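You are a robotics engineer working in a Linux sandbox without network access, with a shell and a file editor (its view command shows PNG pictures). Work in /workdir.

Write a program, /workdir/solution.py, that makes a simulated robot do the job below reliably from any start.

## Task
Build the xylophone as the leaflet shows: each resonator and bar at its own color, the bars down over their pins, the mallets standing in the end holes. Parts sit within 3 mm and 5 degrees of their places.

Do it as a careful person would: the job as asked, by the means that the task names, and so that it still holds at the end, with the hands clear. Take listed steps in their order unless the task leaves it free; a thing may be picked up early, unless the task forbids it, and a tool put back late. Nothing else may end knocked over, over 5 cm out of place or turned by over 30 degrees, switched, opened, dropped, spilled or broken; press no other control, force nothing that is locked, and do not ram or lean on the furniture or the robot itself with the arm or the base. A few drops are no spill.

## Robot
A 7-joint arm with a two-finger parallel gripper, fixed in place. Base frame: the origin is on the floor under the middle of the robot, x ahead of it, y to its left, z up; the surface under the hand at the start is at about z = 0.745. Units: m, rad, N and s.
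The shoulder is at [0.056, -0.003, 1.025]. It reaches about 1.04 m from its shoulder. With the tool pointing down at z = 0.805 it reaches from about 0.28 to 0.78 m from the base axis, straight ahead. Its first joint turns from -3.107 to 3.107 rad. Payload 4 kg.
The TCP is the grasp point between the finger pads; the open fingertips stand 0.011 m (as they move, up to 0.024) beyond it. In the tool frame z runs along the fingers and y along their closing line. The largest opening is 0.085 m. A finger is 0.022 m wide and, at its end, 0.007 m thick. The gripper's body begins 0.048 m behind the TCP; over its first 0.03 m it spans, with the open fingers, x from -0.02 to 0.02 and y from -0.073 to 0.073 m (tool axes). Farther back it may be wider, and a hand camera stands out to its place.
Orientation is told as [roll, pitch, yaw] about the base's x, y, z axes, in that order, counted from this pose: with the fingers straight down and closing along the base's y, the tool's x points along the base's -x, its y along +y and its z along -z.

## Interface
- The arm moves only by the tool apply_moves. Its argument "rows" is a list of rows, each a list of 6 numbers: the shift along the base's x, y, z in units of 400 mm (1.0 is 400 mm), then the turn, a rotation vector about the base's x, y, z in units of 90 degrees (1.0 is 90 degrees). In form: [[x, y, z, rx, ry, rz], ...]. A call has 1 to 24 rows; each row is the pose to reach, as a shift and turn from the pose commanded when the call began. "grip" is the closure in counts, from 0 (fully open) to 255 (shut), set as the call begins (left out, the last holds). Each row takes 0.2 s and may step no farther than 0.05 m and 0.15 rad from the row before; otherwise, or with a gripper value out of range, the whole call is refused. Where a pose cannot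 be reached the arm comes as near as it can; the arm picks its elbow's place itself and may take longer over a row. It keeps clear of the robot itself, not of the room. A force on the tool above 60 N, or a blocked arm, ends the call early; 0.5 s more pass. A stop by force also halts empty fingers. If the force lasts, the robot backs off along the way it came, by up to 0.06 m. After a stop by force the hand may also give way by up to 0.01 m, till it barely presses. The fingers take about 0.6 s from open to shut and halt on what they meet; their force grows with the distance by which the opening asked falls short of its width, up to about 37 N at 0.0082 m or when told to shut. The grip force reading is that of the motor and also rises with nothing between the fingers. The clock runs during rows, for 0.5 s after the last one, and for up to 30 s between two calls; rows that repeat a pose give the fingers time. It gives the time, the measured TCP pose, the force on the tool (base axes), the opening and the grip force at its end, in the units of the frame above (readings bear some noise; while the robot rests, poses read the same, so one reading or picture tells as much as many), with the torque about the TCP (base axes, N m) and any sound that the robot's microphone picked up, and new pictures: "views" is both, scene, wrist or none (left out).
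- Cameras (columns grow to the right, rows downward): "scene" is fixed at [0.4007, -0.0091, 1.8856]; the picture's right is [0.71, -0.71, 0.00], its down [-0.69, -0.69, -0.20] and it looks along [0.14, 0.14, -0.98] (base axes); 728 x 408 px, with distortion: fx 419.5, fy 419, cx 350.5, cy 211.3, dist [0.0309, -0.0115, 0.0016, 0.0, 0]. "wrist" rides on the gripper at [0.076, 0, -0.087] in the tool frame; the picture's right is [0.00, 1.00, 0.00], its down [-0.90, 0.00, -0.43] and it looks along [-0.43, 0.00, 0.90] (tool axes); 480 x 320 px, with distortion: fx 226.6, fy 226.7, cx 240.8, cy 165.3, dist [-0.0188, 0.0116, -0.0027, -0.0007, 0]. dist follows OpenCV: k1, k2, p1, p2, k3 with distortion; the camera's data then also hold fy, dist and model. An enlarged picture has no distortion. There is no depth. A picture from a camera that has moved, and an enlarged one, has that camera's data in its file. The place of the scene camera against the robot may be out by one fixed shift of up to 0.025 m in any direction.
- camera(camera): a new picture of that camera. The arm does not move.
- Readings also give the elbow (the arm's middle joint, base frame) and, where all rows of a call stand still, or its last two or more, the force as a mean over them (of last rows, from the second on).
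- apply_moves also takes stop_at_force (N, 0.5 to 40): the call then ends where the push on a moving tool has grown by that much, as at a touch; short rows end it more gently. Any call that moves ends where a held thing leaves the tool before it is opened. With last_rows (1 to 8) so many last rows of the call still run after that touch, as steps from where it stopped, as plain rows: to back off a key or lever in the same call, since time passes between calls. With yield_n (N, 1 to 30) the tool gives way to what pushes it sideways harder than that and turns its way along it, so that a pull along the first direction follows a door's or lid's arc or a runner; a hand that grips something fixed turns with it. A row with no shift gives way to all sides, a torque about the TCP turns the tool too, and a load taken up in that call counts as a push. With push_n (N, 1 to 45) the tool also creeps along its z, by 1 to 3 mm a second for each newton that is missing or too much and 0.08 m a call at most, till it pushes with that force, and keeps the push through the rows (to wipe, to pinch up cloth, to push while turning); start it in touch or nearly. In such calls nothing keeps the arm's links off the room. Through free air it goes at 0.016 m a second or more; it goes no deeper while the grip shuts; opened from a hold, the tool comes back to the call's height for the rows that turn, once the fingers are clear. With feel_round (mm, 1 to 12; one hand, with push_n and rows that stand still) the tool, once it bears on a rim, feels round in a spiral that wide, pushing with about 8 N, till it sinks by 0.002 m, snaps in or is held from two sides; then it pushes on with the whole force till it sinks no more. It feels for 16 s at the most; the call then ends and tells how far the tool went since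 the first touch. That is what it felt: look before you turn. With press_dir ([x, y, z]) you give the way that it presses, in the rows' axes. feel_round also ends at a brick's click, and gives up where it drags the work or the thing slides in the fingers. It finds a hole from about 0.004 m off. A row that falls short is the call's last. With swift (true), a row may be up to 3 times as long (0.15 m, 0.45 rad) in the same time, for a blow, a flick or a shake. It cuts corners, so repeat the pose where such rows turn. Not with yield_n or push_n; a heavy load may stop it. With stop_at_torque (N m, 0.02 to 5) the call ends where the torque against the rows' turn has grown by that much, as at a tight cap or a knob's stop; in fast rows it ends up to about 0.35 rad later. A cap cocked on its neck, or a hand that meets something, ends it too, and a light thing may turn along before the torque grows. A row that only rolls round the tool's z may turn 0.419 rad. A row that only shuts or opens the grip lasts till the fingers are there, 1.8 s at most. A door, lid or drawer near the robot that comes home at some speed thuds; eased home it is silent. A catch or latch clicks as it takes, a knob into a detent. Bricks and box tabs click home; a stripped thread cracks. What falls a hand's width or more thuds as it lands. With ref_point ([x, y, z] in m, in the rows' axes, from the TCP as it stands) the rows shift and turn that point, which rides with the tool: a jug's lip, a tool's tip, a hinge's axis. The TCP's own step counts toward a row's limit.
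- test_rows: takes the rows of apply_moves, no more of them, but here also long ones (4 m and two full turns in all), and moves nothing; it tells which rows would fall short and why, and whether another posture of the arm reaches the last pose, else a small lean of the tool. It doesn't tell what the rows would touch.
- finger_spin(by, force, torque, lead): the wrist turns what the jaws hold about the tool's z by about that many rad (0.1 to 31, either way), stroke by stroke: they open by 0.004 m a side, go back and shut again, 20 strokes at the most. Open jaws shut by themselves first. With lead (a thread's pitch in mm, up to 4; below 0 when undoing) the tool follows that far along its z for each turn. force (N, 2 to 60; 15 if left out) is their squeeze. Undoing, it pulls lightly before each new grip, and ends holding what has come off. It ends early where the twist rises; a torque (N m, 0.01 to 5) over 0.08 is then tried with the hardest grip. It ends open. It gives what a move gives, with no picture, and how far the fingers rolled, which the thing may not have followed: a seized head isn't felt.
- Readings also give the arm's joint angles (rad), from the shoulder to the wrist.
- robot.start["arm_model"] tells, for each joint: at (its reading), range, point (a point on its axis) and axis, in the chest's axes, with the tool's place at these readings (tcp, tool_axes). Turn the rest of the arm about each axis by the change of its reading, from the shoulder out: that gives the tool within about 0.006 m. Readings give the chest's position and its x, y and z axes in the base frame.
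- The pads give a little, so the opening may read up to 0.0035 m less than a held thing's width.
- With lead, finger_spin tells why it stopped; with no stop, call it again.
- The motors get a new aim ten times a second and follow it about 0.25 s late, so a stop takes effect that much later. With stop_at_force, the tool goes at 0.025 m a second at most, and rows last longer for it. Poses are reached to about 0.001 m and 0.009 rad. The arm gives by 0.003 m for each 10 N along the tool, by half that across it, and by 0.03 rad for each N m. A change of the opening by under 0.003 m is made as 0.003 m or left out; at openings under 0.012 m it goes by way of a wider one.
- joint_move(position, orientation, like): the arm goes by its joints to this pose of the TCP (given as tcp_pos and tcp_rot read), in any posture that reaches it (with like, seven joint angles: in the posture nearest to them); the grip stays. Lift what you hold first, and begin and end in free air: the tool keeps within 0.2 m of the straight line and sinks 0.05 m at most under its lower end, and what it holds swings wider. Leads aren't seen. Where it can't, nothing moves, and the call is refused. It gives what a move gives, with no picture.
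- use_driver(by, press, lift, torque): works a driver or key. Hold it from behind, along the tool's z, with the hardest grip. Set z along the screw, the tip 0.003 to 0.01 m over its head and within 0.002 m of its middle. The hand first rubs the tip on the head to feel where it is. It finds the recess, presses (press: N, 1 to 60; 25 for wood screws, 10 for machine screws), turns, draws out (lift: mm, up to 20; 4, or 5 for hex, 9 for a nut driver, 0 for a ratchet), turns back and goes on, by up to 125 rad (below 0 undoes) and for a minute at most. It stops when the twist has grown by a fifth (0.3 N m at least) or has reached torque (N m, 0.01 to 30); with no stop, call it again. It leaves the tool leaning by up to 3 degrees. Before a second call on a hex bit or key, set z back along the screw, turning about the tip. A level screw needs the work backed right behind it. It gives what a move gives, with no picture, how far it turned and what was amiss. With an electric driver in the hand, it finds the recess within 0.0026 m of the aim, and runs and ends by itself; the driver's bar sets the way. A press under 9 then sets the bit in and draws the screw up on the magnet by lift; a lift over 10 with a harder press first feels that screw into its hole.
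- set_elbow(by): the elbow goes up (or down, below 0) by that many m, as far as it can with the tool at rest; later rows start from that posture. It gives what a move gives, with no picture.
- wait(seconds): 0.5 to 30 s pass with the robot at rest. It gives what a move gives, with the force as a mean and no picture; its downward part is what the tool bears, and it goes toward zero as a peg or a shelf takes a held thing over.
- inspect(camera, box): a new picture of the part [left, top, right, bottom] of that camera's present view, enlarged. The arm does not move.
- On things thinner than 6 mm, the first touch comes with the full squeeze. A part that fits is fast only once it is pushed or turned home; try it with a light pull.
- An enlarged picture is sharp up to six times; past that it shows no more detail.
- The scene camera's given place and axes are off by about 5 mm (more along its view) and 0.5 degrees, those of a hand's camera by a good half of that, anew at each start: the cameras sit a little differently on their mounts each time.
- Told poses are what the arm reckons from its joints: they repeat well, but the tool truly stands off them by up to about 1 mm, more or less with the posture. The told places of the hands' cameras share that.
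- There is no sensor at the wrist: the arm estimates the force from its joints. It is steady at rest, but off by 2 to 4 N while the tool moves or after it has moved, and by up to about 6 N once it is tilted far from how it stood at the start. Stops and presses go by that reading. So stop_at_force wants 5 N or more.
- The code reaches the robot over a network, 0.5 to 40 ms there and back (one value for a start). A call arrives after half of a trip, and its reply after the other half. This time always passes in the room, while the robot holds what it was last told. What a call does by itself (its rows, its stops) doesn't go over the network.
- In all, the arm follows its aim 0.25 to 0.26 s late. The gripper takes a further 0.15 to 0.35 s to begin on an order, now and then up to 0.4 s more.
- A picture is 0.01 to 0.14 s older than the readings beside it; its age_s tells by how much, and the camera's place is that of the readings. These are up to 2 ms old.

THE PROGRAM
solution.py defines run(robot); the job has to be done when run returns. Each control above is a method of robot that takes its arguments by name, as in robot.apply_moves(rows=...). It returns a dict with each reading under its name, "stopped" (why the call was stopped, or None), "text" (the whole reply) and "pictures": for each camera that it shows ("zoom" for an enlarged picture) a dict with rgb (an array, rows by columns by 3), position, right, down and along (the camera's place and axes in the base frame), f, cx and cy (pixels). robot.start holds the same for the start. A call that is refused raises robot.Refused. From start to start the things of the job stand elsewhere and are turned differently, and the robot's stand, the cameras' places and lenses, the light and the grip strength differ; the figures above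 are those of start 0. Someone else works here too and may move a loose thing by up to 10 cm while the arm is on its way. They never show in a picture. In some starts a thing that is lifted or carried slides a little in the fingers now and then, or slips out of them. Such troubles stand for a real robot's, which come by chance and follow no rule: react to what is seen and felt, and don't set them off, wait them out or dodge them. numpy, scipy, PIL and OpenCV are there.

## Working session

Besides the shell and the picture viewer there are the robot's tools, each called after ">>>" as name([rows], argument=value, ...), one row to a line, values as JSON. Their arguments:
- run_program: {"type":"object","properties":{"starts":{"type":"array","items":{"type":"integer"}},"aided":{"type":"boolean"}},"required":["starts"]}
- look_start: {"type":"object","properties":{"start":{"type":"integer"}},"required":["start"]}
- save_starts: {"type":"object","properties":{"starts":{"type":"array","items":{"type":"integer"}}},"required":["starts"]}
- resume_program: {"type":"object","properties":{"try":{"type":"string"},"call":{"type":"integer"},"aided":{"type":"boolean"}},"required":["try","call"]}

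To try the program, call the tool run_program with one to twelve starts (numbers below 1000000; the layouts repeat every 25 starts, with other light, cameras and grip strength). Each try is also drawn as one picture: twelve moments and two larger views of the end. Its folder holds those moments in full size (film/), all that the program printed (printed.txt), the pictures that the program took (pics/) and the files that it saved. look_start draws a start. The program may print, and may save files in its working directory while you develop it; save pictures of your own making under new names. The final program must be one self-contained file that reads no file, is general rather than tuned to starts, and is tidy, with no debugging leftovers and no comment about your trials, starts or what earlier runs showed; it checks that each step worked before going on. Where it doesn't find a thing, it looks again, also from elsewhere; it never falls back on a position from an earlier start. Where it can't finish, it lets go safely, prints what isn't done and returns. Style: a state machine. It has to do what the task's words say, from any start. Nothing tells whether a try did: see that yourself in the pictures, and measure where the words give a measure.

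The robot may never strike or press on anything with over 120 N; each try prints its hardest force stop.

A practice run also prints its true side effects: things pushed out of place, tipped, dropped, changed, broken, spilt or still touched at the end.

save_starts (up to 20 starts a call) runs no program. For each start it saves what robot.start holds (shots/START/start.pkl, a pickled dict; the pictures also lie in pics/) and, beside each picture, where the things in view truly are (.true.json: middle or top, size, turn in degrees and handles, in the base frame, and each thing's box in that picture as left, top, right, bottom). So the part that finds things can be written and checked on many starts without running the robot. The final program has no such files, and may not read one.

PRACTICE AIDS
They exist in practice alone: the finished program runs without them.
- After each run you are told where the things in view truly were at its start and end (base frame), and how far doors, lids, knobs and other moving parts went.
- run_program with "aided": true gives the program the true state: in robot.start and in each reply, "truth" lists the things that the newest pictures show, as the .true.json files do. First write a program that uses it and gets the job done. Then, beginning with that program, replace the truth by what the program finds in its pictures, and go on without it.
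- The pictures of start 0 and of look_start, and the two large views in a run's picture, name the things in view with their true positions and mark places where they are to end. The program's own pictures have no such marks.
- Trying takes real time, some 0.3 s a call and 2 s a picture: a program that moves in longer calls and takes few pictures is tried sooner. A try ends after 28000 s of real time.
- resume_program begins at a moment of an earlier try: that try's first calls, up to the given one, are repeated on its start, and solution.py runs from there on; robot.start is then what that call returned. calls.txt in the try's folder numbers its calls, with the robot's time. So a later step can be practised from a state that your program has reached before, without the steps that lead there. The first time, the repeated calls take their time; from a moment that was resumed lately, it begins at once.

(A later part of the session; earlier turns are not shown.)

View /workdir/pics/a.png

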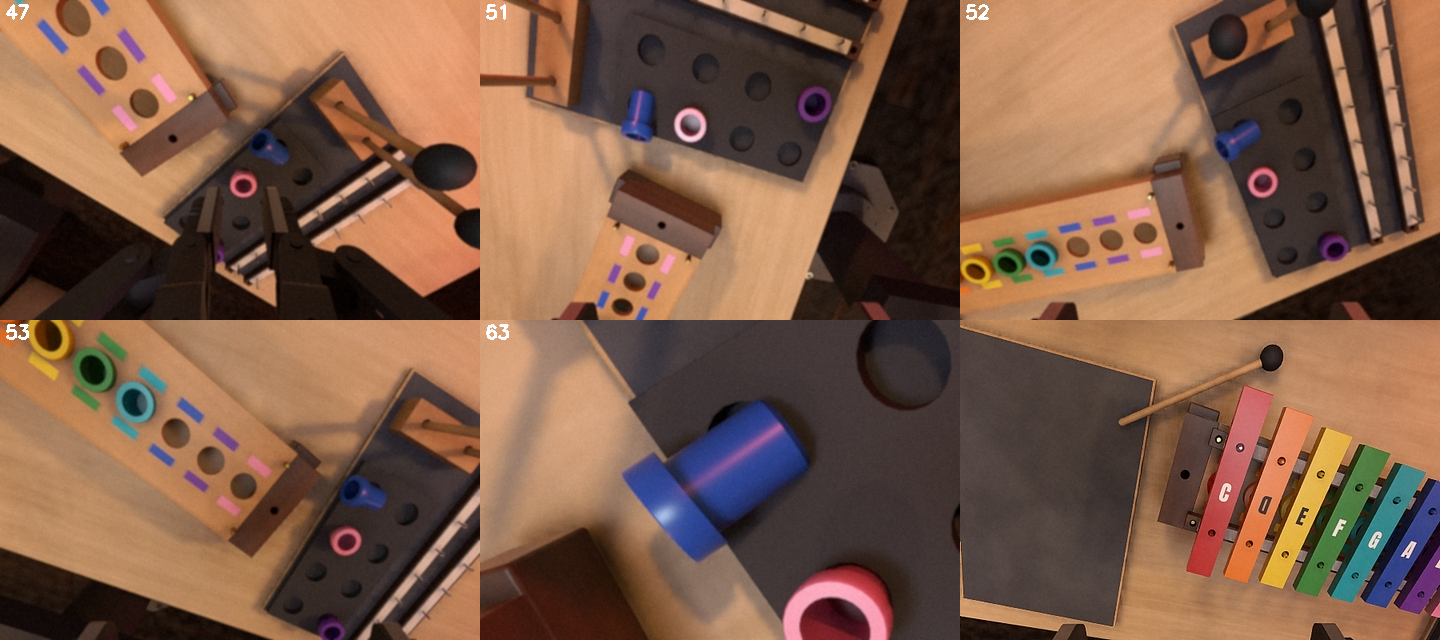

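```bash
cd /workdir/dev && wc -l src/*.py && cat src/10_base.py src/15_vision.py
```

```text
   49 src/05_dev.py
  272 src/10_base.py
  360 src/15_vision.py
  136 src/20_arm.py
   66 src/30_frame.py
  384 src/40_parts.py
  133 src/50_scene.py
  143 src/60_plan.py
  450 src/70_build.py
 1993 total
"""Builds the xylophone as its leaflet shows: resonators, pin rails, bars, mallets.

Every part is found in the hand camera's pictures by fitting a model of its edges. It is
looked at again just before it is gripped, measured in the fingers, lowered onto its place
under a force limit and checked there.
"""
from dataclasses import dataclass
from enum import Enum, auto
from functools import cached_property, lru_cache
from itertools import product

import cv2
import numpy as np
from scipy.ndimage import gaussian_filter1d
from scipy.optimize import least_squares
from scipy.spatial import cKDTree
from scipy.spatial.transform import Rotation

MM = 1e-3
DEG = np.pi / 180
EX, EY, EZ = np.eye(3)

# ---------------------------------------------------------------- the kit (m)
# The frame's axes lie in the middle of its deck: x from red to pink, y to the back, z up.
TABLE_Z = 0.745
TRAY_HALF, TRAY_HEIGHT = (0.165, 0.105), 0.010
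DECK_HEIGHT = 0.085
DECK_Z = TABLE_Z + DECK_HEIGHT
DECK_HALF = (0.162, 0.056)
FRAME_HALF = (0.195, 0.066)
NOTE_X = (np.arange(8) - 3.5) * 0.040
MARK_HALF, MARK_Y = (0.0127, 0.0046), 0.0245
SOCKET_RADIUS = 0.0132
DOWEL_X, DOWEL_HEIGHT, RAIL_Y = 0.159, 0.012, 0.043
END_HOLE_X, END_HOLE_RADIUS = 0.180, 0.0045
LEAFLET_HALF, LEAFLET_HEIGHT, LEAFLET_LEAN = 0.205, 0.34, 28 * DEG

COLOURS = ("red", "orange", "yellow", "green", "teal", "blue", "purple", "pink")
LETTERS = "CDEFGABC"
PAINT = np.array([(200, 48, 45), (250, 125, 42), (235, 185, 50), (70, 125, 52),
                  (45, 135, 122), (52, 72, 138), (112, 55, 128), (245, 130, 152)])
DECK_WOOD, TABLE_WOOD = (205, 130, 68), (200, 148, 103)
# hue and its spread (degrees), saturations between which it fades in and out, least brightness
PAINT_RANGE = ((1, 8, (0.42, 0.65, 2, 3), 0.10), (20, 8, (0.60, 0.80, 2, 3), 0.15),
               (44, 10, (0.45, 0.68, 2, 3), 0.12), (105, 35, (0.18, 0.33, 2, 3), 0.06),
               (180, 22, (0.20, 0.35, 2, 3), 0.06), (226, 18, (0.20, 0.35, 2, 3), 0.06),
               (288, 28, (0.22, 0.38, 2, 3), 0.06), (345, 16, (0.15, 0.30, 0.53, 0.68), 0.22))

# ---------------------------------------------------------------- the robot (m)
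SHOULDER = np.array([0.058, 0.0, 1.025])
UPPER_ARM, FOREARM, WRIST_TO_TCP = 0.421, 0.314, 0.310
REACH = (0.27, 0.722)
HOVER = 0.05


# ================================================================ geometry
def turn(axis, angle=1.0):
    return cv2.Rodrigues(np.asarray(axis, float) * angle)[0]


def rotvec(R):
    return Rotation.from_matrix(R).as_rotvec()


def unit(v):
    return v / np.maximum(np.linalg.norm(v, axis=-1, keepdims=True), 1e-12)


def wrap(angle):
    return (angle + np.pi) % (2 * np.pi) - np.pi


def bearing(v):
    return np.arctan2(v[1], v[0])


def level(angle):
    return np.array([np.cos(angle), np.sin(angle), 0.0])


def swing(a, b):
    """The least rotation that takes direction a to direction b."""
    axis = np.cross(a, b)
    return turn(unit(axis), np.arctan2(np.linalg.norm(axis), np.dot(a, b)))


class Pose:
    """A rigid transform; `pose @ other` chains poses or maps rows of points."""

    def __init__(self, t=(0, 0, 0), R=np.eye(3)):
        self.t, self.R = np.array(t, float), np.array(R, float)

    def __matmul__(self, other):
        if isinstance(other, Pose):
            return Pose(self.R @ other.t + self.t, self.R @ other.R)
        return np.asarray(other) @ self.R.T + self.t

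    @property
    def inv(self):
        return Pose(-self.t @ self.R, self.R.T)

    @property
    def yaw(self):
        return bearing(self.R[:, 0])

    @property
    def tilt(self):
        return np.arccos(np.clip(self.R[2, 2], -1, 1))

    def shifted(self, by):
        return Pose(self.t + by, self.R)

    def nudged(self, step, axes=None):
        """Shifted by step[:3] and turned by step[3:], both in the given axes or its own."""
        axes = self.R if axes is None else axes
        return Pose(self.t + axes @ step[:3], turn(axes @ step[3:]) @ self.R)


def ramp(value, start, end):
    return np.clip((value - start) / (end - start), 0, 1)


def flat(position, yaw=0.0):
    return Pose(position, turn(EZ, yaw))


def down(heading, lean=(0, 0, 0)):
    """Tool axes: fingers down, the camera's side toward `heading`, then turned by `lean`."""
    return turn(lean) @ turn(EZ, heading) @ np.diag([1.0, -1.0, -1.0])


def wrist_of(tool):
    return tool.t - WRIST_TO_TCP * tool.R[:, 2]


def wrist_angles(tool):
    """How far the wrist bends and twists for this pose, with the elbow up."""
    arm = wrist_of(tool) - SHOULDER
    span = np.linalg.norm(arm)
    corner = np.arccos(np.clip((span ** 2 + FOREARM ** 2 - UPPER_ARM ** 2) / (2 * span * FOREARM), -1, 1))
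    slope = np.arcsin(arm[2] / span) - corner
    x, y, z = (np.cos(slope) * level(bearing(arm)) + np.sin(slope) * EZ) @ tool.R
    return np.arccos(np.clip(z, -1, 1)), np.arctan2(y, x)


def heading_and_lean(pose):
    """Undoes `down`; the heading is counted the way round that the wrist can take."""
    tip = swing(-EZ, pose.R[:, 2])
    near = bearing(wrist_of(pose) - SHOULDER) + wrist_angles(pose)[1]
    return near + wrap(bearing(tip.T @ pose.R[:, 0]) - near), rotvec(tip)


def in_reach(tool):
    bend, twist = wrist_angles(tool)
    return (REACH[0] < np.linalg.norm(wrist_of(tool) - SHOULDER) < REACH[1]
            and 12 * DEG < bend < 118 * DEG and abs(twist) < 160 * DEG)


def within_reach(tool):
    """The pose, drawn toward the shoulder or pushed from it as far as the arm needs."""
    arm = wrist_of(tool) - SHOULDER
    near, far = (np.sqrt(max(r * r - arm[2] ** 2, 0.05)) for r in REACH)
    span = np.hypot(*arm[:2])
    return tool.shifted(level(bearing(arm)) * (np.clip(span, near + 0.01, far - 0.005) - span))


def between(a, b, step=0.04, twist=0.13):
    """Poses from a (left out) to b, close enough together to be rows."""
    (head_a, lean_a), (head_b, lean_b) = heading_and_lean(a), heading_and_lean(b)
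    angle = abs(head_b - head_a) + np.linalg.norm(lean_b - lean_a)
    count = int(np.ceil(max(np.linalg.norm(b.t - a.t) / step, angle / twist, 1)))
    return [Pose(a.t + s * (b.t - a.t),
                 down(head_a + s * (head_b - head_a), lean_a + s * (lean_b - lean_a)))
            for s in np.arange(1, count + 1) / count]


def chain(start, *legs, twist=0.13):
    """Rows from the start along (target, step) legs."""
    poses = [start]
    for target, step in legs:
        poses += between(poses[-1], target, step, twist)
    return poses[1:]


@dataclass
class Box:
    """A `light` box slides aside when the sloping back of a finger meets it."""
    pose: Pose
    half: np.ndarray
    light: bool = False

    @staticmethod
    def spanning(low, high):
        low, high = np.array(low), np.array(high)
        return Box(Pose((low + high) / 2), np.abs(high - low) / 2)

    def distance(self, points):
        out = np.abs(self.pose.inv @ points) - self.half
        return np.linalg.norm(np.maximum(out, 0), axis=-1) + np.minimum(out.max(axis=-1), 0)

    def hides(self, eye, points):
        start = self.pose.inv @ eye
        ray = self.pose.inv @ points - start + 1e-12
        ends = np.stack([(-self.half - start) / ray, (self.half - start) / ray])
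        enter, leave = ends.min(axis=0).max(axis=-1), ends.max(axis=0).min(axis=-1)
        return (enter < leave) & (enter < 1) & (leave > 0)

    def placed(self, pose):
        return Box(pose @ self.pose, self.half, self.light)

    def grown(self, by):
        return Box(self.pose, self.half + by)

    def corners(self):
        return self.pose @ (self.half * np.array(list(product((-1, 1), repeat=3))))

    @cached_property
    def bounds(self):
        extent = np.abs(self.pose.R) @ self.half
        return self.pose.t - extent, self.pose.t + extent

    def surface(self, spacing):
        ticks = [np.linspace(-h, h, int(2 * h / spacing) + 2) for h in self.half]
        points = np.stack(np.meshgrid(*ticks), axis=-1).reshape(-1, 3)
        return self.pose @ points[np.any(np.abs(points) > self.half - 1e-9, axis=1)]


def clearance(points, boxes, margins=0.0, enough=0.03):
    """The least distance of the points from the boxes, less the points' margins."""
    margins = np.broadcast_to(margins, len(points))
    low, high = points.min(axis=0) - enough, points.max(axis=0) + enough
    least = enough
    for box in boxes:
        if np.all(box.bounds[0] < high) and np.all(box.bounds[1] > low):
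            near = points[:, 2] < box.bounds[1][2] + enough
            least = (box.distance(points[near]) - margins[near]).min(initial=least)
    return least


# ================================================================ the hand's shape
def tip_depth(gap):
    """How far the fingertips stand beyond the TCP."""
    return np.interp(gap, [0.015, 0.025, 0.031, 0.041, 0.052, 0.070, 0.085],
                     [0.024, 0.0237, 0.023, 0.022, 0.0204, 0.016, 0.0105])


def finger_boxes(gap):
    tip, inner = tip_depth(gap), gap / 2
    shapes = [(0.011, inner, inner + 0.0072, tip - 0.038, tip),
              (0.008, inner + 0.007, inner + 0.0112, tip - 0.045, tip - 0.0045),
              (0.008, inner + 0.011, inner + 0.0135, tip - 0.045, tip - 0.007),
              (0.015, inner + 0.001, inner + 0.028, tip - 0.060, tip - 0.037),
              (0.020, inner + 0.002, 0.057 + gap / 5, -0.085, tip - 0.052)]
    return [Box.spanning((-x, side * y0, z0), (x, side * y1, z1))
            for x, y0, y1, z0, z1 in shapes for side in (-1, 1)]


BODY_BOXES = [Box.spanning((-0.020, -0.040, -0.075), (0.020, 0.040, -0.048)),
              Box.spanning((-0.038, -0.043, -0.150), (0.038, 0.043, -0.075)),
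              Box.spanning((-0.046, -0.046, -0.350), (0.046, 0.046, -0.150)),
              Box.spanning((0.040, -0.024, -0.125), (0.104, 0.024, -0.074)),
              Box.spanning((0.046, -0.046, -0.205), (0.100, 0.046, -0.160))]


@lru_cache
def hand_points(millimetres):
    """Points on the hand at an opening, and the room that each wants around it."""
    boxes = finger_boxes(millimetres * MM) + BODY_BOXES
    spacing = [0.006] * 6 + [0.012] * 4 + [0.02] * 5
    margin = [0.0] * 6 + [0.003] * 4 + [0.008] * 5
    points = [box.surface(step) for box, step in zip(boxes, spacing)]
    return np.concatenate(points), np.repeat(margin, [len(p) for p in points])


# ================================================================ pictures
def to_lab(rgb):
    return cv2.cvtColor(np.asarray(rgb, np.float32) / 255, cv2.COLOR_RGB2Lab)


def balanced(rgb):
    """The picture from 0 to 1, rid of the colour that the light casts on the table's wood nearby."""
    small = cv2.resize(rgb, (48, 32), interpolation=cv2.INTER_AREA) + 2.0
    tint = np.log(small / TABLE_WOOD)
    tint, light = tint - tint[..., 1:2], small.max(axis=2)
    lit = (light > 0.6 * np.percentile(light, 90)) & (light < 250)
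    cast = np.zeros_like(tint)
    for spread, blur in ((0.25, 12), (0.12, 7), (0.08, 5)):
        weight = lit * np.exp(-(((tint - cast) * (1, 1, 1.5) / spread) ** 2).sum(axis=2))
        total, share = (cv2.GaussianBlur(image, (0, 0), blur) for image in (weight[..., None] * tint, weight))
        cast = (total + 0.01 * cast) / (share[..., None] + 0.01)
    return np.float32(rgb * np.exp(-cv2.resize(cast, rgb.shape[1::-1])) / 255)


def told_camera(picture):
    axes = np.column_stack([picture[name] for name in ("right", "down", "along")])
    return Pose(picture["position"], Rotation.from_matrix(axes).as_matrix())


class View:
    """A picture without distortion, with the true pose of its camera."""

    def __init__(self, picture, camera, tool=None, gap=0.0):
        self.rgb = picture["rgb"]
        self.lab = to_lab(self.rgb)
        smooth = cv2.GaussianBlur(balanced(self.rgb), (0, 0), 0.7)
        self.hue, self.saturation, self.value = cv2.split(cv2.cvtColor(smooth, cv2.COLOR_RGB2HSV))
        self.f, self.centre = picture["f"], np.array([picture["cx"], picture["cy"]])
        self.camera, self.tool = camera, tool
        self.size = np.array(self.rgb.shape[1::-1])
        self.screens = [box.placed(tool) for box in finger_boxes(gap)] if tool else []
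        self.clear = 1 - self.covered_by(self.screens)

    def project(self, points):
        local = self.camera.inv @ points
        return self.f * local[..., :2] / np.maximum(local[..., 2:], 1e-3) + self.centre

    def covered_by(self, boxes):
        mask = np.zeros(self.rgb.shape[:2], np.float32)
        for box in boxes:
            pixels = np.clip(self.project(box.corners()), -9999, 9999).round().astype(np.int32)
            cv2.fillConvexPoly(mask, cv2.convexHull(pixels), 1.0)
        return mask

    def frames(self, points, border):
        pixels = self.project(points)
        return np.all((pixels > border) & (pixels < self.size - 1 - border), axis=-1)

    def sees(self, points, screens=()):
        seen = self.frames(points, 5)
        for box in [*self.screens, *screens]:
            seen &= ~box.hides(self.camera.t, points)
        return seen

    def read(self, pixels, image, border=cv2.BORDER_CONSTANT):
        """Values of the image at a two-dimensional array of pixel positions."""
        return cv2.remap(image, pixels.astype(np.float32), None, cv2.INTER_LINEAR, borderMode=border)

    def pixel_size(self, point):
        return (self.camera.inv @ point)[2] / self.f

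    def hue_near(self, hue, spread):
        return ramp(np.abs(np.abs(np.abs(self.hue - hue) - 180) - 180), 1.5 * spread, 0.7 * spread)

    @cached_property
    def paints(self):
        """For each note, how much each pixel looks like its paint."""
        return [self.hue_near(hue, spread) * np.interp(self.saturation, saturations, (0, 1, 1, 0))
                * ramp(self.value, dark, 1.6 * dark) for hue, spread, saturations, dark in PAINT_RANGE]

    @cached_property
    def wooden(self):
        return (self.hue_near(28, 16) > 0.5) & (np.abs(self.saturation - 0.46) < 0.26) & (self.value > 0.4)

    def grey(self, darkest, lightest):
        """How grey each pixel is beside the table's wood, within shares of the wood's brightness."""
        wood = self.wooden if self.wooden.any() else ~self.wooden
        light = self.value / np.median(self.value[wood])
        return (ramp(self.saturation / np.median(self.saturation[wood]), 0.85, 0.6)
                * (light > darkest) * (light < lightest))


def stands_out(image, size, limit):
    """How much brighter each pixel is than its neighbourhood, from -0.5 to 0.5."""
    light = np.log(image + 0.03)
    return np.clip((light - cv2.blur(light, (size, size))) / limit, -1, 1) / 2


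def grid_on(pose, half, step):
    """A grid of points on the xy plane of a pose; x runs along the rows."""
    x, y = (np.arange(-round(h / step), round(h / step) + 1) * step for h in half)
    return pose @ np.stack([*np.meshgrid(x, y), np.zeros((len(y), len(x)))], axis=-1)


class Survey:
    """Views of a patch of the table, merged on level planes to search for shapes."""
    STEP = 2 * MM

    def __init__(self, views, middle, half, known=()):
        self.views, self.yaw = views, middle.yaw
        self.grid = grid_on(flat([*middle.t[:2], 0], self.yaw), half, self.STEP)
        self.open = [view.clear for view in views]
        self.pass_over(known)

    def pass_over(self, boxes):
        """Leaves things that are already accounted for out of later searches."""
        self.open = [mask * (1 - view.covered_by(boxes)) for view, mask in zip(self.views, self.open)]

    def plan(self, feature, z):
        """The mean of feature(view) on the grid at height z."""
        ground = self.ground(z)
        corners = np.array([(0, 0), (-1, 0), (-1, -1), (0, -1)]) % ground.shape[1::-1]
        total = np.zeros((*ground.shape[:2], 2), np.float32)
        for view, mask in zip(self.views, self.open):
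            local = view.camera.inv @ ground[corners[:, 1], corners[:, 0]]
            pixels = view.f * local[:, :2] / local[:, 2:] + view.centre
            warp = cv2.getPerspectiveTransform(np.float32(pixels), np.float32(corners))
            total += cv2.warpPerspective(np.float32(np.dstack([feature(view) * mask, mask])), warp,
                                         ground.shape[1::-1])
        return total[..., 0] / np.maximum(total[..., 1], 0.5)

    def ground(self, z):
        return self.grid + z * EZ

    def search(self, clues, z, size, yaws=(0.0,), count=2, apart=0.02):
        """The poses of the best matches at height z; a clue is a feature and its pattern(x, y)."""
        plans = [self.plan(feature, z) for feature, _ in clues]
        ground, local = self.ground(z), grid_on(Pose(), (size, size), self.STEP)
        best, best_yaw = np.full(plans[0].shape, -np.inf), np.zeros(plans[0].shape)
        for yaw in yaws:
            x, y, _ = np.moveaxis(flat((0, 0, 0), yaw).inv @ local, -1, 0)
            score = sum(cv2.filter2D(plan, -1, np.float32(pattern(x, y)), borderType=cv2.BORDER_CONSTANT)
                        for plan, (_, pattern) in zip(plans, clues))
            best_yaw[score > best] = yaw
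            best = np.maximum(best, score)
        matches = []
        for _ in range(count):
            at = np.unravel_index(best.argmax(), best.shape)
            if best[at] > 0.1:
                matches.append(flat(ground[at], self.yaw + best_yaw[at]))
            best[np.linalg.norm(ground - ground[at], axis=-1) < apart] = -np.inf
        return matches


def contrast(inside, *outsides):
    """A pattern that gives the mean over `inside` less the means over the `outsides`."""
    return inside / inside.sum() - sum(part / part.sum() for part in outsides) / max(len(outsides), 1)


def slab_pattern(long, wide, halo=0.006):
    def pattern(x, y):
        along, across = np.abs(x) - long, np.abs(y) - wide
        return contrast(ramp(np.maximum(along, across), 1 * MM, -1 * MM),
                        (along < 0) & (across > 2 * MM) & (across < halo),
                        (across < 0) & (along > 2 * MM) & (along < halo + 2 * MM))
    return pattern


def ring_pattern(*rings):
    """The first ring against the others; each is given by its two radii."""
    def pattern(x, y):
        radius = np.hypot(x, y)
        return contrast(*(ramp(radius, inner - MM, inner + MM) * ramp(radius, outer + MM, outer - MM)
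                          for inner, outer in rings))
    return pattern


# ================================================================ fitting models to edges
@dataclass
class Edges:
    """Points on the borders of even faces, with the way along and the way into the face."""
    points: np.ndarray
    along: np.ndarray
    inward: np.ndarray
    face: np.ndarray

    @staticmethod
    def of(points, along, inward):
        along, inward = (np.broadcast_to(v, points.shape) for v in (along, inward))
        return Edges(points, along, inward, np.zeros(len(points), int))

    @staticmethod
    def joined(pieces, one_face=False):
        """All the pieces; their faces stay apart unless they are to count as one."""
        pieces = [piece for piece in pieces if len(piece.points)] or [NO_EDGES]
        firsts = np.cumsum([0] + [piece.face.max(initial=0) + 1 for piece in pieces])
        faces = np.concatenate([piece.face + first for piece, first in zip(pieces, firsts)])
        columns = zip(*((piece.points, piece.along, piece.inward) for piece in pieces))
        return Edges(*map(np.concatenate, columns), faces * (not one_face))

    def __getitem__(self, keep):
        return Edges(self.points[keep], self.along[keep], self.inward[keep], self.face[keep])

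    def placed(self, pose):
        return Edges(pose @ self.points, self.along @ pose.R.T, self.inward @ pose.R.T, self.face)


NO_EDGES = Edges.of(np.zeros((0, 3)), EX, EY)


def line(a, b, inward, count):
    a, b = np.array(a, float), np.array(b, float)
    share = (np.arange(count)[:, None] + 0.5) / count
    return Edges.of(a + share * (b - a), unit(b - a), inward)


def oblong(centre, half, counts):
    pieces = []
    for side in (-1, 1):
        for along, across, long, wide, count in ((EX, EY, half[0], half[1], counts[0]),
                                                 (EY, EX, half[1], half[0], counts[1])):
            middle, reach = centre + side * wide * across, (long - 1 * MM) * along
            pieces.append(line(middle - reach, middle + reach, -side * across, count))
    return Edges.joined(pieces, one_face=True)


def circle(centre, radius, count, hole=False, middle=0.0, spread=np.pi):
    angle = middle + ((np.arange(count) + 0.5) / count * 2 - 1) * spread
    out = np.column_stack([np.cos(angle), np.sin(angle), np.zeros(count)])
    return Edges.of(centre + radius * out, np.cross(EZ, out), out if hole else -out)


def flanks(eye, half, top, bottom, counts):
    """The lower borders of those sides of a block that show broadly from the eye."""
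    pieces = []
    for across, along, count in ((1, 0, counts[0]), (0, 1, counts[1])):
        out, reach = np.eye(3)[across] * np.sign(eye[across]), np.eye(3)[along] * half[along]
        middle = out * half[across] + bottom * EZ
        if unit(eye - middle) @ out * (top - bottom) > 2.5 * MM:
            pieces.append(line(middle - reach, middle + reach, EZ, count))
    return Edges.joined(pieces)


def wall(eye, radius, low, high, count, foot=np.zeros(3)):
    """The two outlines of an upright cylinder's wall."""
    sight = eye - foot
    spread = np.arccos(radius / max(np.hypot(*sight[:2]), radius))
    outs = [level(bearing(sight) + side * spread) for side in (-1, 1) if spread > 0.5]
    return Edges.joined([line(foot + radius * out + low * EZ, foot + radius * out + high * EZ, -out, count)
                         for out in outs])


def rim(eye, radius, z, inward, count):
    """The arc where the near side of an upright cylinder's wall ends."""
    spread = np.arccos(radius / max(np.hypot(*eye[:2]), radius))
    arc = circle(z * EZ, radius, count * (spread > 0.5), middle=bearing(eye), spread=0.8 * spread)
    return Edges.of(arc.points, arc.along, inward * EZ)


def clear_of_disc(edges, eye, radius, z):
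    """The edges that a level disc on the z axis does not hide."""
    ray = eye - edges.points
    share = (z - edges.points[:, 2]) / ray[:, 2]
    crossing = edges.points + share[:, None] * ray
    return edges[(share < 0) | (share > 1) | (np.hypot(*crossing[:, :2].T) > radius)]


def find_edges(view, edges, reach):
    """Looks across each edge for where its face's colour ends: places, normals, strengths."""
    at = view.project(edges.points)
    along = unit(view.project(edges.points + 0.1 * MM * edges.along) - at)
    normal = along[:, ::-1] * (1, -1)
    inside = view.project(edges.points + 0.1 * MM * edges.inward) - at
    normal *= np.where((normal * inside).sum(axis=1) > 0, -1, 1)[:, None]
    pad = 6
    offsets = np.arange(-np.ceil(2 * reach) - pad, np.ceil(2 * reach) + pad + 1) / 2
    across = at[:, None] + normal[:, None] * offsets[:, None]
    profile = sum(view.read(across + k * along[:, None], view.lab, cv2.BORDER_REPLICATE)
                  for k in (-1, 0, 1)) / 3
    slope = 2 * np.linalg.norm(gaussian_filter1d(profile, 1.7, axis=1, order=1), axis=2)
    before = np.roll(profile, 4, axis=1)
    usual = np.zeros((len(at), 3))
    sample = len(offsets) // 2 - int(min(reach, 3)) - 4
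    for face in np.unique(edges.face):
        usual[edges.face == face] = np.median(profile[edges.face == face, sample], axis=0)
    odd = np.linalg.norm((before - usual[:, None]) * (0.7, 1, 1), axis=2)
    peak = (slope >= np.roll(slope, 1, axis=1)) & (slope > np.roll(slope, -1, axis=1))
    merit = peak * np.sqrt(slope) / (1 + (odd / 10) ** 2) / (1 + (offsets / reach) ** 2)
    rows, best = np.arange(len(at)), merit[:, pad:-pad].argmax(axis=1) + pad
    left, top, right = (slope[rows, best + k] for k in (-1, 0, 1))
    fine = np.clip((left - right) / (2 * np.minimum(left - 2 * top + right, -1e-6)), -0.5, 0.5)
    strength = ramp(top, 0.8, 2.8) * peak[rows, best] * (odd[rows, best] < 30)
    return at + normal * (offsets[best] + fine / 2)[:, None], normal, strength


@dataclass
class Fit:
    pose: Pose
    support: float = 0.0
    count: int = 0


def fit(views, model, start, sigma, reach, screens=(), axes=None):
    """The pose near `start` at which the model's edges lie on those of the views.

    `model(eye)` gives the edges that show from a point in the model's axes; `sigma` is how far
    the start may be off, along and about the given axes or its own.
    """
    sigma = np.maximum(np.array(sigma, float), 1e-7)
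    step, support, count = np.zeros(6), 0.0, 0
    for search in (reach, reach / 2, 1 * MM, 1 * MM):
        pose, found = start.nudged(step, axes), []
        for view in views:
            if view.frames(pose.t, -600):
                edges = model(pose.inv @ view.camera.t)
                edges = edges[view.sees(pose @ edges.points, screens)]
                if len(edges.points):
                    world = edges.placed(pose)
                    pixels = max(search / view.pixel_size(world.points.mean(axis=0)), 2.0)
                    found.append((view, edges.points, pixels, *find_edges(view, world, pixels)))
        count = sum(len(entry[1]) for entry in found)
        if count < 12:
            return Fit(pose)
        strength = np.concatenate([entry[5] for entry in found])
        window = np.concatenate([np.full(len(entry[1]), entry[2]) for entry in found])

        def misses(trial):
            moved = start.nudged(trial, axes)
            return np.concatenate([((view.project(moved @ points) - at) * normal).sum(axis=1)
                                   for view, points, _, at, normal, _ in found])

        miss = misses(step)
        slopes = np.column_stack([(misses(step + 1e-5 * e) - miss) / 1e-5 for e in np.eye(6)])
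        for share in (0.6, 0.4, 0.25, 0.25):
            weight = strength / (1 + (miss / (share * window)) ** 2) ** 2 / (share * window) ** 2 / 4
            stiffness = slopes.T @ (slopes * weight[:, None]) + np.diag(sigma ** -2)
            step = step - np.linalg.solve(stiffness, slopes.T @ (weight * miss) + step / sigma ** 2)
            miss = misses(step)
        support = float(np.mean(strength * (np.abs(miss) < window / 2)))
    return Fit(start.nudged(step, axes), support, count)


def best_fit(views, model, starts, sigma, reach, screens=(), axes=None, enough=0.9):
    """The best of the fits from several starts, given with the likeliest first."""
    best = Fit(starts[0])
    for start in starts:
        found = fit(views, model, start, sigma, reach, screens, axes)
        if found.support > best.support + 0.02:
            best = found
        if best.support > enough:
            break
    return best


def around(pose, *distances):
    """The pose, and copies shifted to all sides by each distance."""
    return [pose] + [pose.shifted(distance * level(pose.yaw + angle))
                     for distance in distances for angle in np.arange(8) * np.pi / 4]


def leeway(shift, lift, tilt, spin):
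    """A `sigma` for `fit`, from millimetres and degrees."""
    return np.r_[np.array([shift, shift, lift]) * MM, np.array([tilt, tilt, spin]) * DEG]
```

```bash
cd /workdir/dev && cat src/20_arm.py src/30_frame.py
```

```text
# ================================================================ the arm
class Setback(Exception):
    """A step did not work out."""


class Arm:
    """Moves the tool, works the fingers and takes pictures."""

    def __init__(self, robot):
        self.robot = robot
        self.reading = robot.start
        self.aim = self.tool
        lens = robot.start["pictures"]["wrist"]
        self.lens = lens["f"], np.array([lens["cx"], lens["cy"]]), np.array(lens["rgb"].shape[1::-1])
        axes = Rotation.from_matrix(np.array(robot.start["arm_model"]["tool_axes"]).T).as_matrix()
        self.told_mount = Pose(self.tool.t, axes).inv @ told_camera(lens)
        self.mount = self.told_mount

    @property
    def tool(self):
        turned = Rotation.from_euler("xyz", self.reading["tcp_rot"]).as_matrix()
        return Pose(self.reading["tcp_pos"], turned @ down(np.pi))

    @property
    def gap(self):
        return self.reading["finger_gap"]

    def unfold(self, ahead):
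        """Takes the posture with the elbow up and the wrist in the middle of its range."""
        self.follow(between(self.aim, self.aim.shifted(EZ * max(1.15 - self.aim.t[2], 0))))
        self.aim = Pose(SHOULDER * EX + 0.40 * level(ahead) + 1.12 * EZ, down(ahead))
        self.reading = self.robot.joint_move(position=self.aim.t.tolist(),
                                             orientation=[0, 0, float(wrap(ahead - np.pi))],
                                             like=[float(ahead), 0.2, 0, 1.4, 0, 1.5, 0])

    def straighten(self):
        """Brings the elbow back to the top where it has wandered off to the side."""
        first, _, third, *_ = self.reading["joint angles"]
        ahead = bearing(wrist_of(self.aim) - SHOULDER)
        if abs(first - ahead) > 1.6 or abs(third) > 1.5:
            log("  stop: unfolding", self.reading["joint angles"])  #D
            self.unfold(ahead)
        elif abs(third) > 0.5:
            self.reading = self.robot.set_elbow(by=0.15)
            log("  elbow", third, np.array(self.reading["joint angles"]), (self.tool.t - self.aim.t) / MM)  #D

    def follow(self, poses, gap=None, force=None):
        """Runs through the poses; False where a force or a joint's end stopped it."""
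        options = {} if force is None else {"stop_at_force": force}
        if gap is not None:
            options["grip"] = int(np.clip(round((0.0852 - gap) / 0.000334), 0, 255))
        while poses:
            start = self.aim
            count = next((i for i, pose in enumerate(poses[:24])
                          if np.linalg.norm(rotvec(pose.R @ start.R.T)) > 2.8), 24)
            batch, poses = poses[:count], poses[count:]
            rows = [[*(pose.t - start.t) / 0.4, *rotvec(pose.R @ start.R.T) / (np.pi / 2)]
                    for pose in batch]
            self.reading = self.robot.apply_moves(rows=np.array(rows).tolist(), **options)
            self.aim, tool = batch[-1], self.tool
            if self.reading["stopped"] or "out of reach" in self.reading["text"]: log("  stop", self.reading["stopped"] or " ".join(l for l in self.reading["text"].split("\n") if "out of reach" in l), self.reading["contact_force"], (tool.t - self.aim.t) / MM, "" if self.reading["stopped"] else self.reading["text"].split("joint angles:")[1].split("\n")[0])  #D
            error = tool.t - self.aim.t
            twisted = np.linalg.norm(rotvec(tool.R @ self.aim.R.T)) > 0.03
            if self.reading["stopped"] or "out of reach" in self.reading["text"]:
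                way = unit(self.aim.t - start.t)
                on_line = start.t + way * np.dot(tool.t - start.t, way)
                self.aim = Pose(on_line if np.linalg.norm(on_line - tool.t) < 2 * MM else tool.t,
                                tool.R if twisted else self.aim.R)
                return False
            if force is None:
                gain = 1.0 if np.linalg.norm(error) > 2 * MM else 0.2
                twist = rotvec(tool.R @ self.aim.R.T) * (1.0 if twisted else 0.1)
                self.aim = Pose(self.aim.t + gain * error, turn(twist) @ self.aim.R)
        return True

    def run(self, poses, gap=None, settle=2):
        if not self.follow(poses + poses[-1:] * settle, gap):
            raise Setback("the arm was stopped on its way")

    def move(self, *targets, gap=None, settle=2):
        self.run(chain(self.aim, *((target, 0.04) for target in targets)), gap, settle)

    def creep(self, *legs, force=7.0):
        """Goes slowly along (target, step) legs; False where it touched something on the way."""
        return self.follow(chain(self.aim, *legs, twist=0.03), force=force)

    def grip(self, gap):
        self.follow([self.aim] * 4, gap)
        return self.gap

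    def pixels_of(self, points, tool=None):
        f, centre, _ = self.lens
        local = ((tool or self.tool) @ self.mount).inv @ np.atleast_2d(points)
        return f * local[:, :2] / np.maximum(local[:, 2:], 1e-3) + centre

    def look(self, points=None, zoom=6.0):
        """A picture from the hand, enlarged as far as it still shows the points."""
        size = self.lens[2]
        low, high = np.zeros(2), size
        if points is not None:
            pixels = np.clip(self.pixels_of(points), 0, size)
            low, high = pixels.min(axis=0), pixels.max(axis=0)
        extent = size * min(max(((high - low + 8) / size).max(), 1 / zoom), 1.0)
        return self.look_through(np.clip((low + high - extent) / 2, 0, size - extent), extent)

    def look_through(self, corner, extent):
        box = [int(round(v)) for v in (*corner, *(np.add(corner, extent)))]
        picture = self.robot.inspect(camera="wrist", box=box)["pictures"]["zoom"]
        tool = Pose(self.tool.t, told_camera(picture).R @ self.told_mount.R.T)
        PICS.append((tool @ self.mount, tool, self.gap))  #D
        return View(picture, tool @ self.mount, tool, self.gap)

    def look_ahead(self):
        """The largest picture that the fingers stay out of."""
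        size = self.lens[2]
        return self.look_through((size[0] / 6, 0), size / 1.5)

    def look_from_above(self):
        rows, columns = self.robot.start["pictures"]["scene"]["rgb"].shape[:2]
        picture = self.robot.inspect(camera="scene", box=[0, 0, columns, rows])["pictures"]["zoom"]
        PICS.append((told_camera(picture), None, 0))  #D
        return View(picture, told_camera(picture))

    def vantage(self, point, heading, distance, lean=0.0, aside=0.0):
        """A tool pose with the point in the middle of `look_ahead`, or off it by an angle to the
        side, leaning as the reach needs."""
        outward = np.cross(level(bearing(point - SHOULDER)), EZ)
        for extra in np.arange(0, 40, 5) * DEG:
            R = turn(outward, extra) @ down(heading, np.cross(level(heading), EZ) * lean)
            sight = R @ turn(EY, -11 * DEG) @ turn(EX, aside) @ EZ
            tool = Pose(point - distance * sight - R @ self.mount.t, R)
            if np.linalg.norm(wrist_of(tool) - SHOULDER) < REACH[1]:
                break
        return within_reach(tool)


# ================================================================ finding the frame
def deck_edges(notes):
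    """The colour marks of the notes, and the dark blocks at the ends of the deck."""
    marks = [oblong(np.array([NOTE_X[n], side * MARK_Y, 0]), MARK_HALF, (5, 2)) for n in notes for side in (-1, 1)]
    middle, half = (FRAME_HALF[0] + DECK_HALF[0]) / 2, ((FRAME_HALF[0] - DECK_HALF[0]) / 2, DECK_HALF[1])
    blocks = [Edges.joined([oblong(side * middle * EX, half, (4, 12)),
                            circle(side * END_HOLE_X * EX, END_HOLE_RADIUS, 8, hole=True)], one_face=True)
              for side in (-1, 1)]
    return Edges.joined(marks + blocks)


def search_frame(view, near, half, bars):
    """The best match of the deck's colours near a point: its score and the frame's pose.

    The notes of the mounted `bars` show those in place of their marks.
    """
    step = 3 * MM
    ground = grid_on(flat([*near[:2], DECK_Z]), (half, half), step)
    local = grid_on(Pose(), (0.18, 0.18), step)
    paints = (to_lab([PAINT])[0] - to_lab([[DECK_WOOD]])[0])[:, 1:]
    reach = np.zeros(8)
    reach[[bar.note for bar in bars]] = [bar.half[0] for bar in bars]
    layers = []
    for z, notes in ((0.0, reach == 0), (Rail.HEIGHT + Bar.THICKNESS, reach > 0)):
        if notes.any():
            chroma = view.read(view.project(ground + z * EZ), view.lab[..., 1:] * view.clear[..., None])
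            layers.append((chroma - cv2.blur(chroma, (15, 15)), notes))
    best = (-1.0, None)
    for yaw in np.arange(0, 360, 3) * DEG:
        x, y, _ = np.moveaxis(flat((0, 0, 0), yaw).inv @ local, -1, 0)
        note = np.abs(x[..., None] - NOTE_X).argmin(axis=-1)
        painted = (np.abs(x - NOTE_X[note]) < MARK_HALF[0]) & (
            (np.abs(np.abs(y) - MARK_Y) < MARK_HALF[1]) | (np.abs(y) < reach[note]))
        pattern = cv2.GaussianBlur(paints[note] * painted[..., None], (0, 0), 0.8)
        pattern -= cv2.blur(pattern, (15, 15))
        deck = (np.abs(x) < DECK_HALF[0]) & (np.abs(y) < np.maximum(reach[note], 0.03) + 0.015)
        match = power = 0
        for chroma, notes in layers:
            field = np.float32(deck & notes[note])
            match += cv2.matchTemplate(chroma, pattern * field[..., None], cv2.TM_CCORR)
            power += cv2.matchTemplate((chroma ** 2).sum(axis=2) + 4, field, cv2.TM_CCORR)
        score = match / np.sqrt(power * (pattern[deck] ** 2).sum())
        row, column = np.unravel_index(score.argmax(), score.shape)
        if score[row, column] > best[0]:
            middle = len(local) // 2
            best = (float(score[row, column]), flat(ground[row + middle, column + middle], yaw))
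    return best


def calibrate(mount, tools, sightings, frame):
    """The camera's true mount, the frame's pose and the largest miss that is left, from the
    frame's pose in the camera at each tool pose."""
    corners = np.array([(x, y, 0) for x in (-0.14, 0.14) for y in (-0.03, 0.03)])

    def misses(x):
        true_mount, true_frame = mount.nudged(x[:6]), frame.nudged(np.r_[x[6:9], 0, 0, x[9]])
        gaps = [(tool @ true_mount @ seen) @ corners - true_frame @ corners
                for tool, seen in zip(tools, sightings)]
        return np.r_[np.ravel(gaps) / (0.7 * MM), x[:3] / (4 * MM), x[3:6] / (0.6 * DEG),
                     (true_frame.t[2] - DECK_Z) / (1 * MM)]

    x = least_squares(misses, np.zeros(10), loss="soft_l1", x_scale=MM).x
    worst = np.abs(misses(x)[:-7]).max() * 0.7 * MM
    return mount.nudged(x[:6]), frame.nudged(np.r_[x[6:9], 0, 0, x[9]]), worst
```

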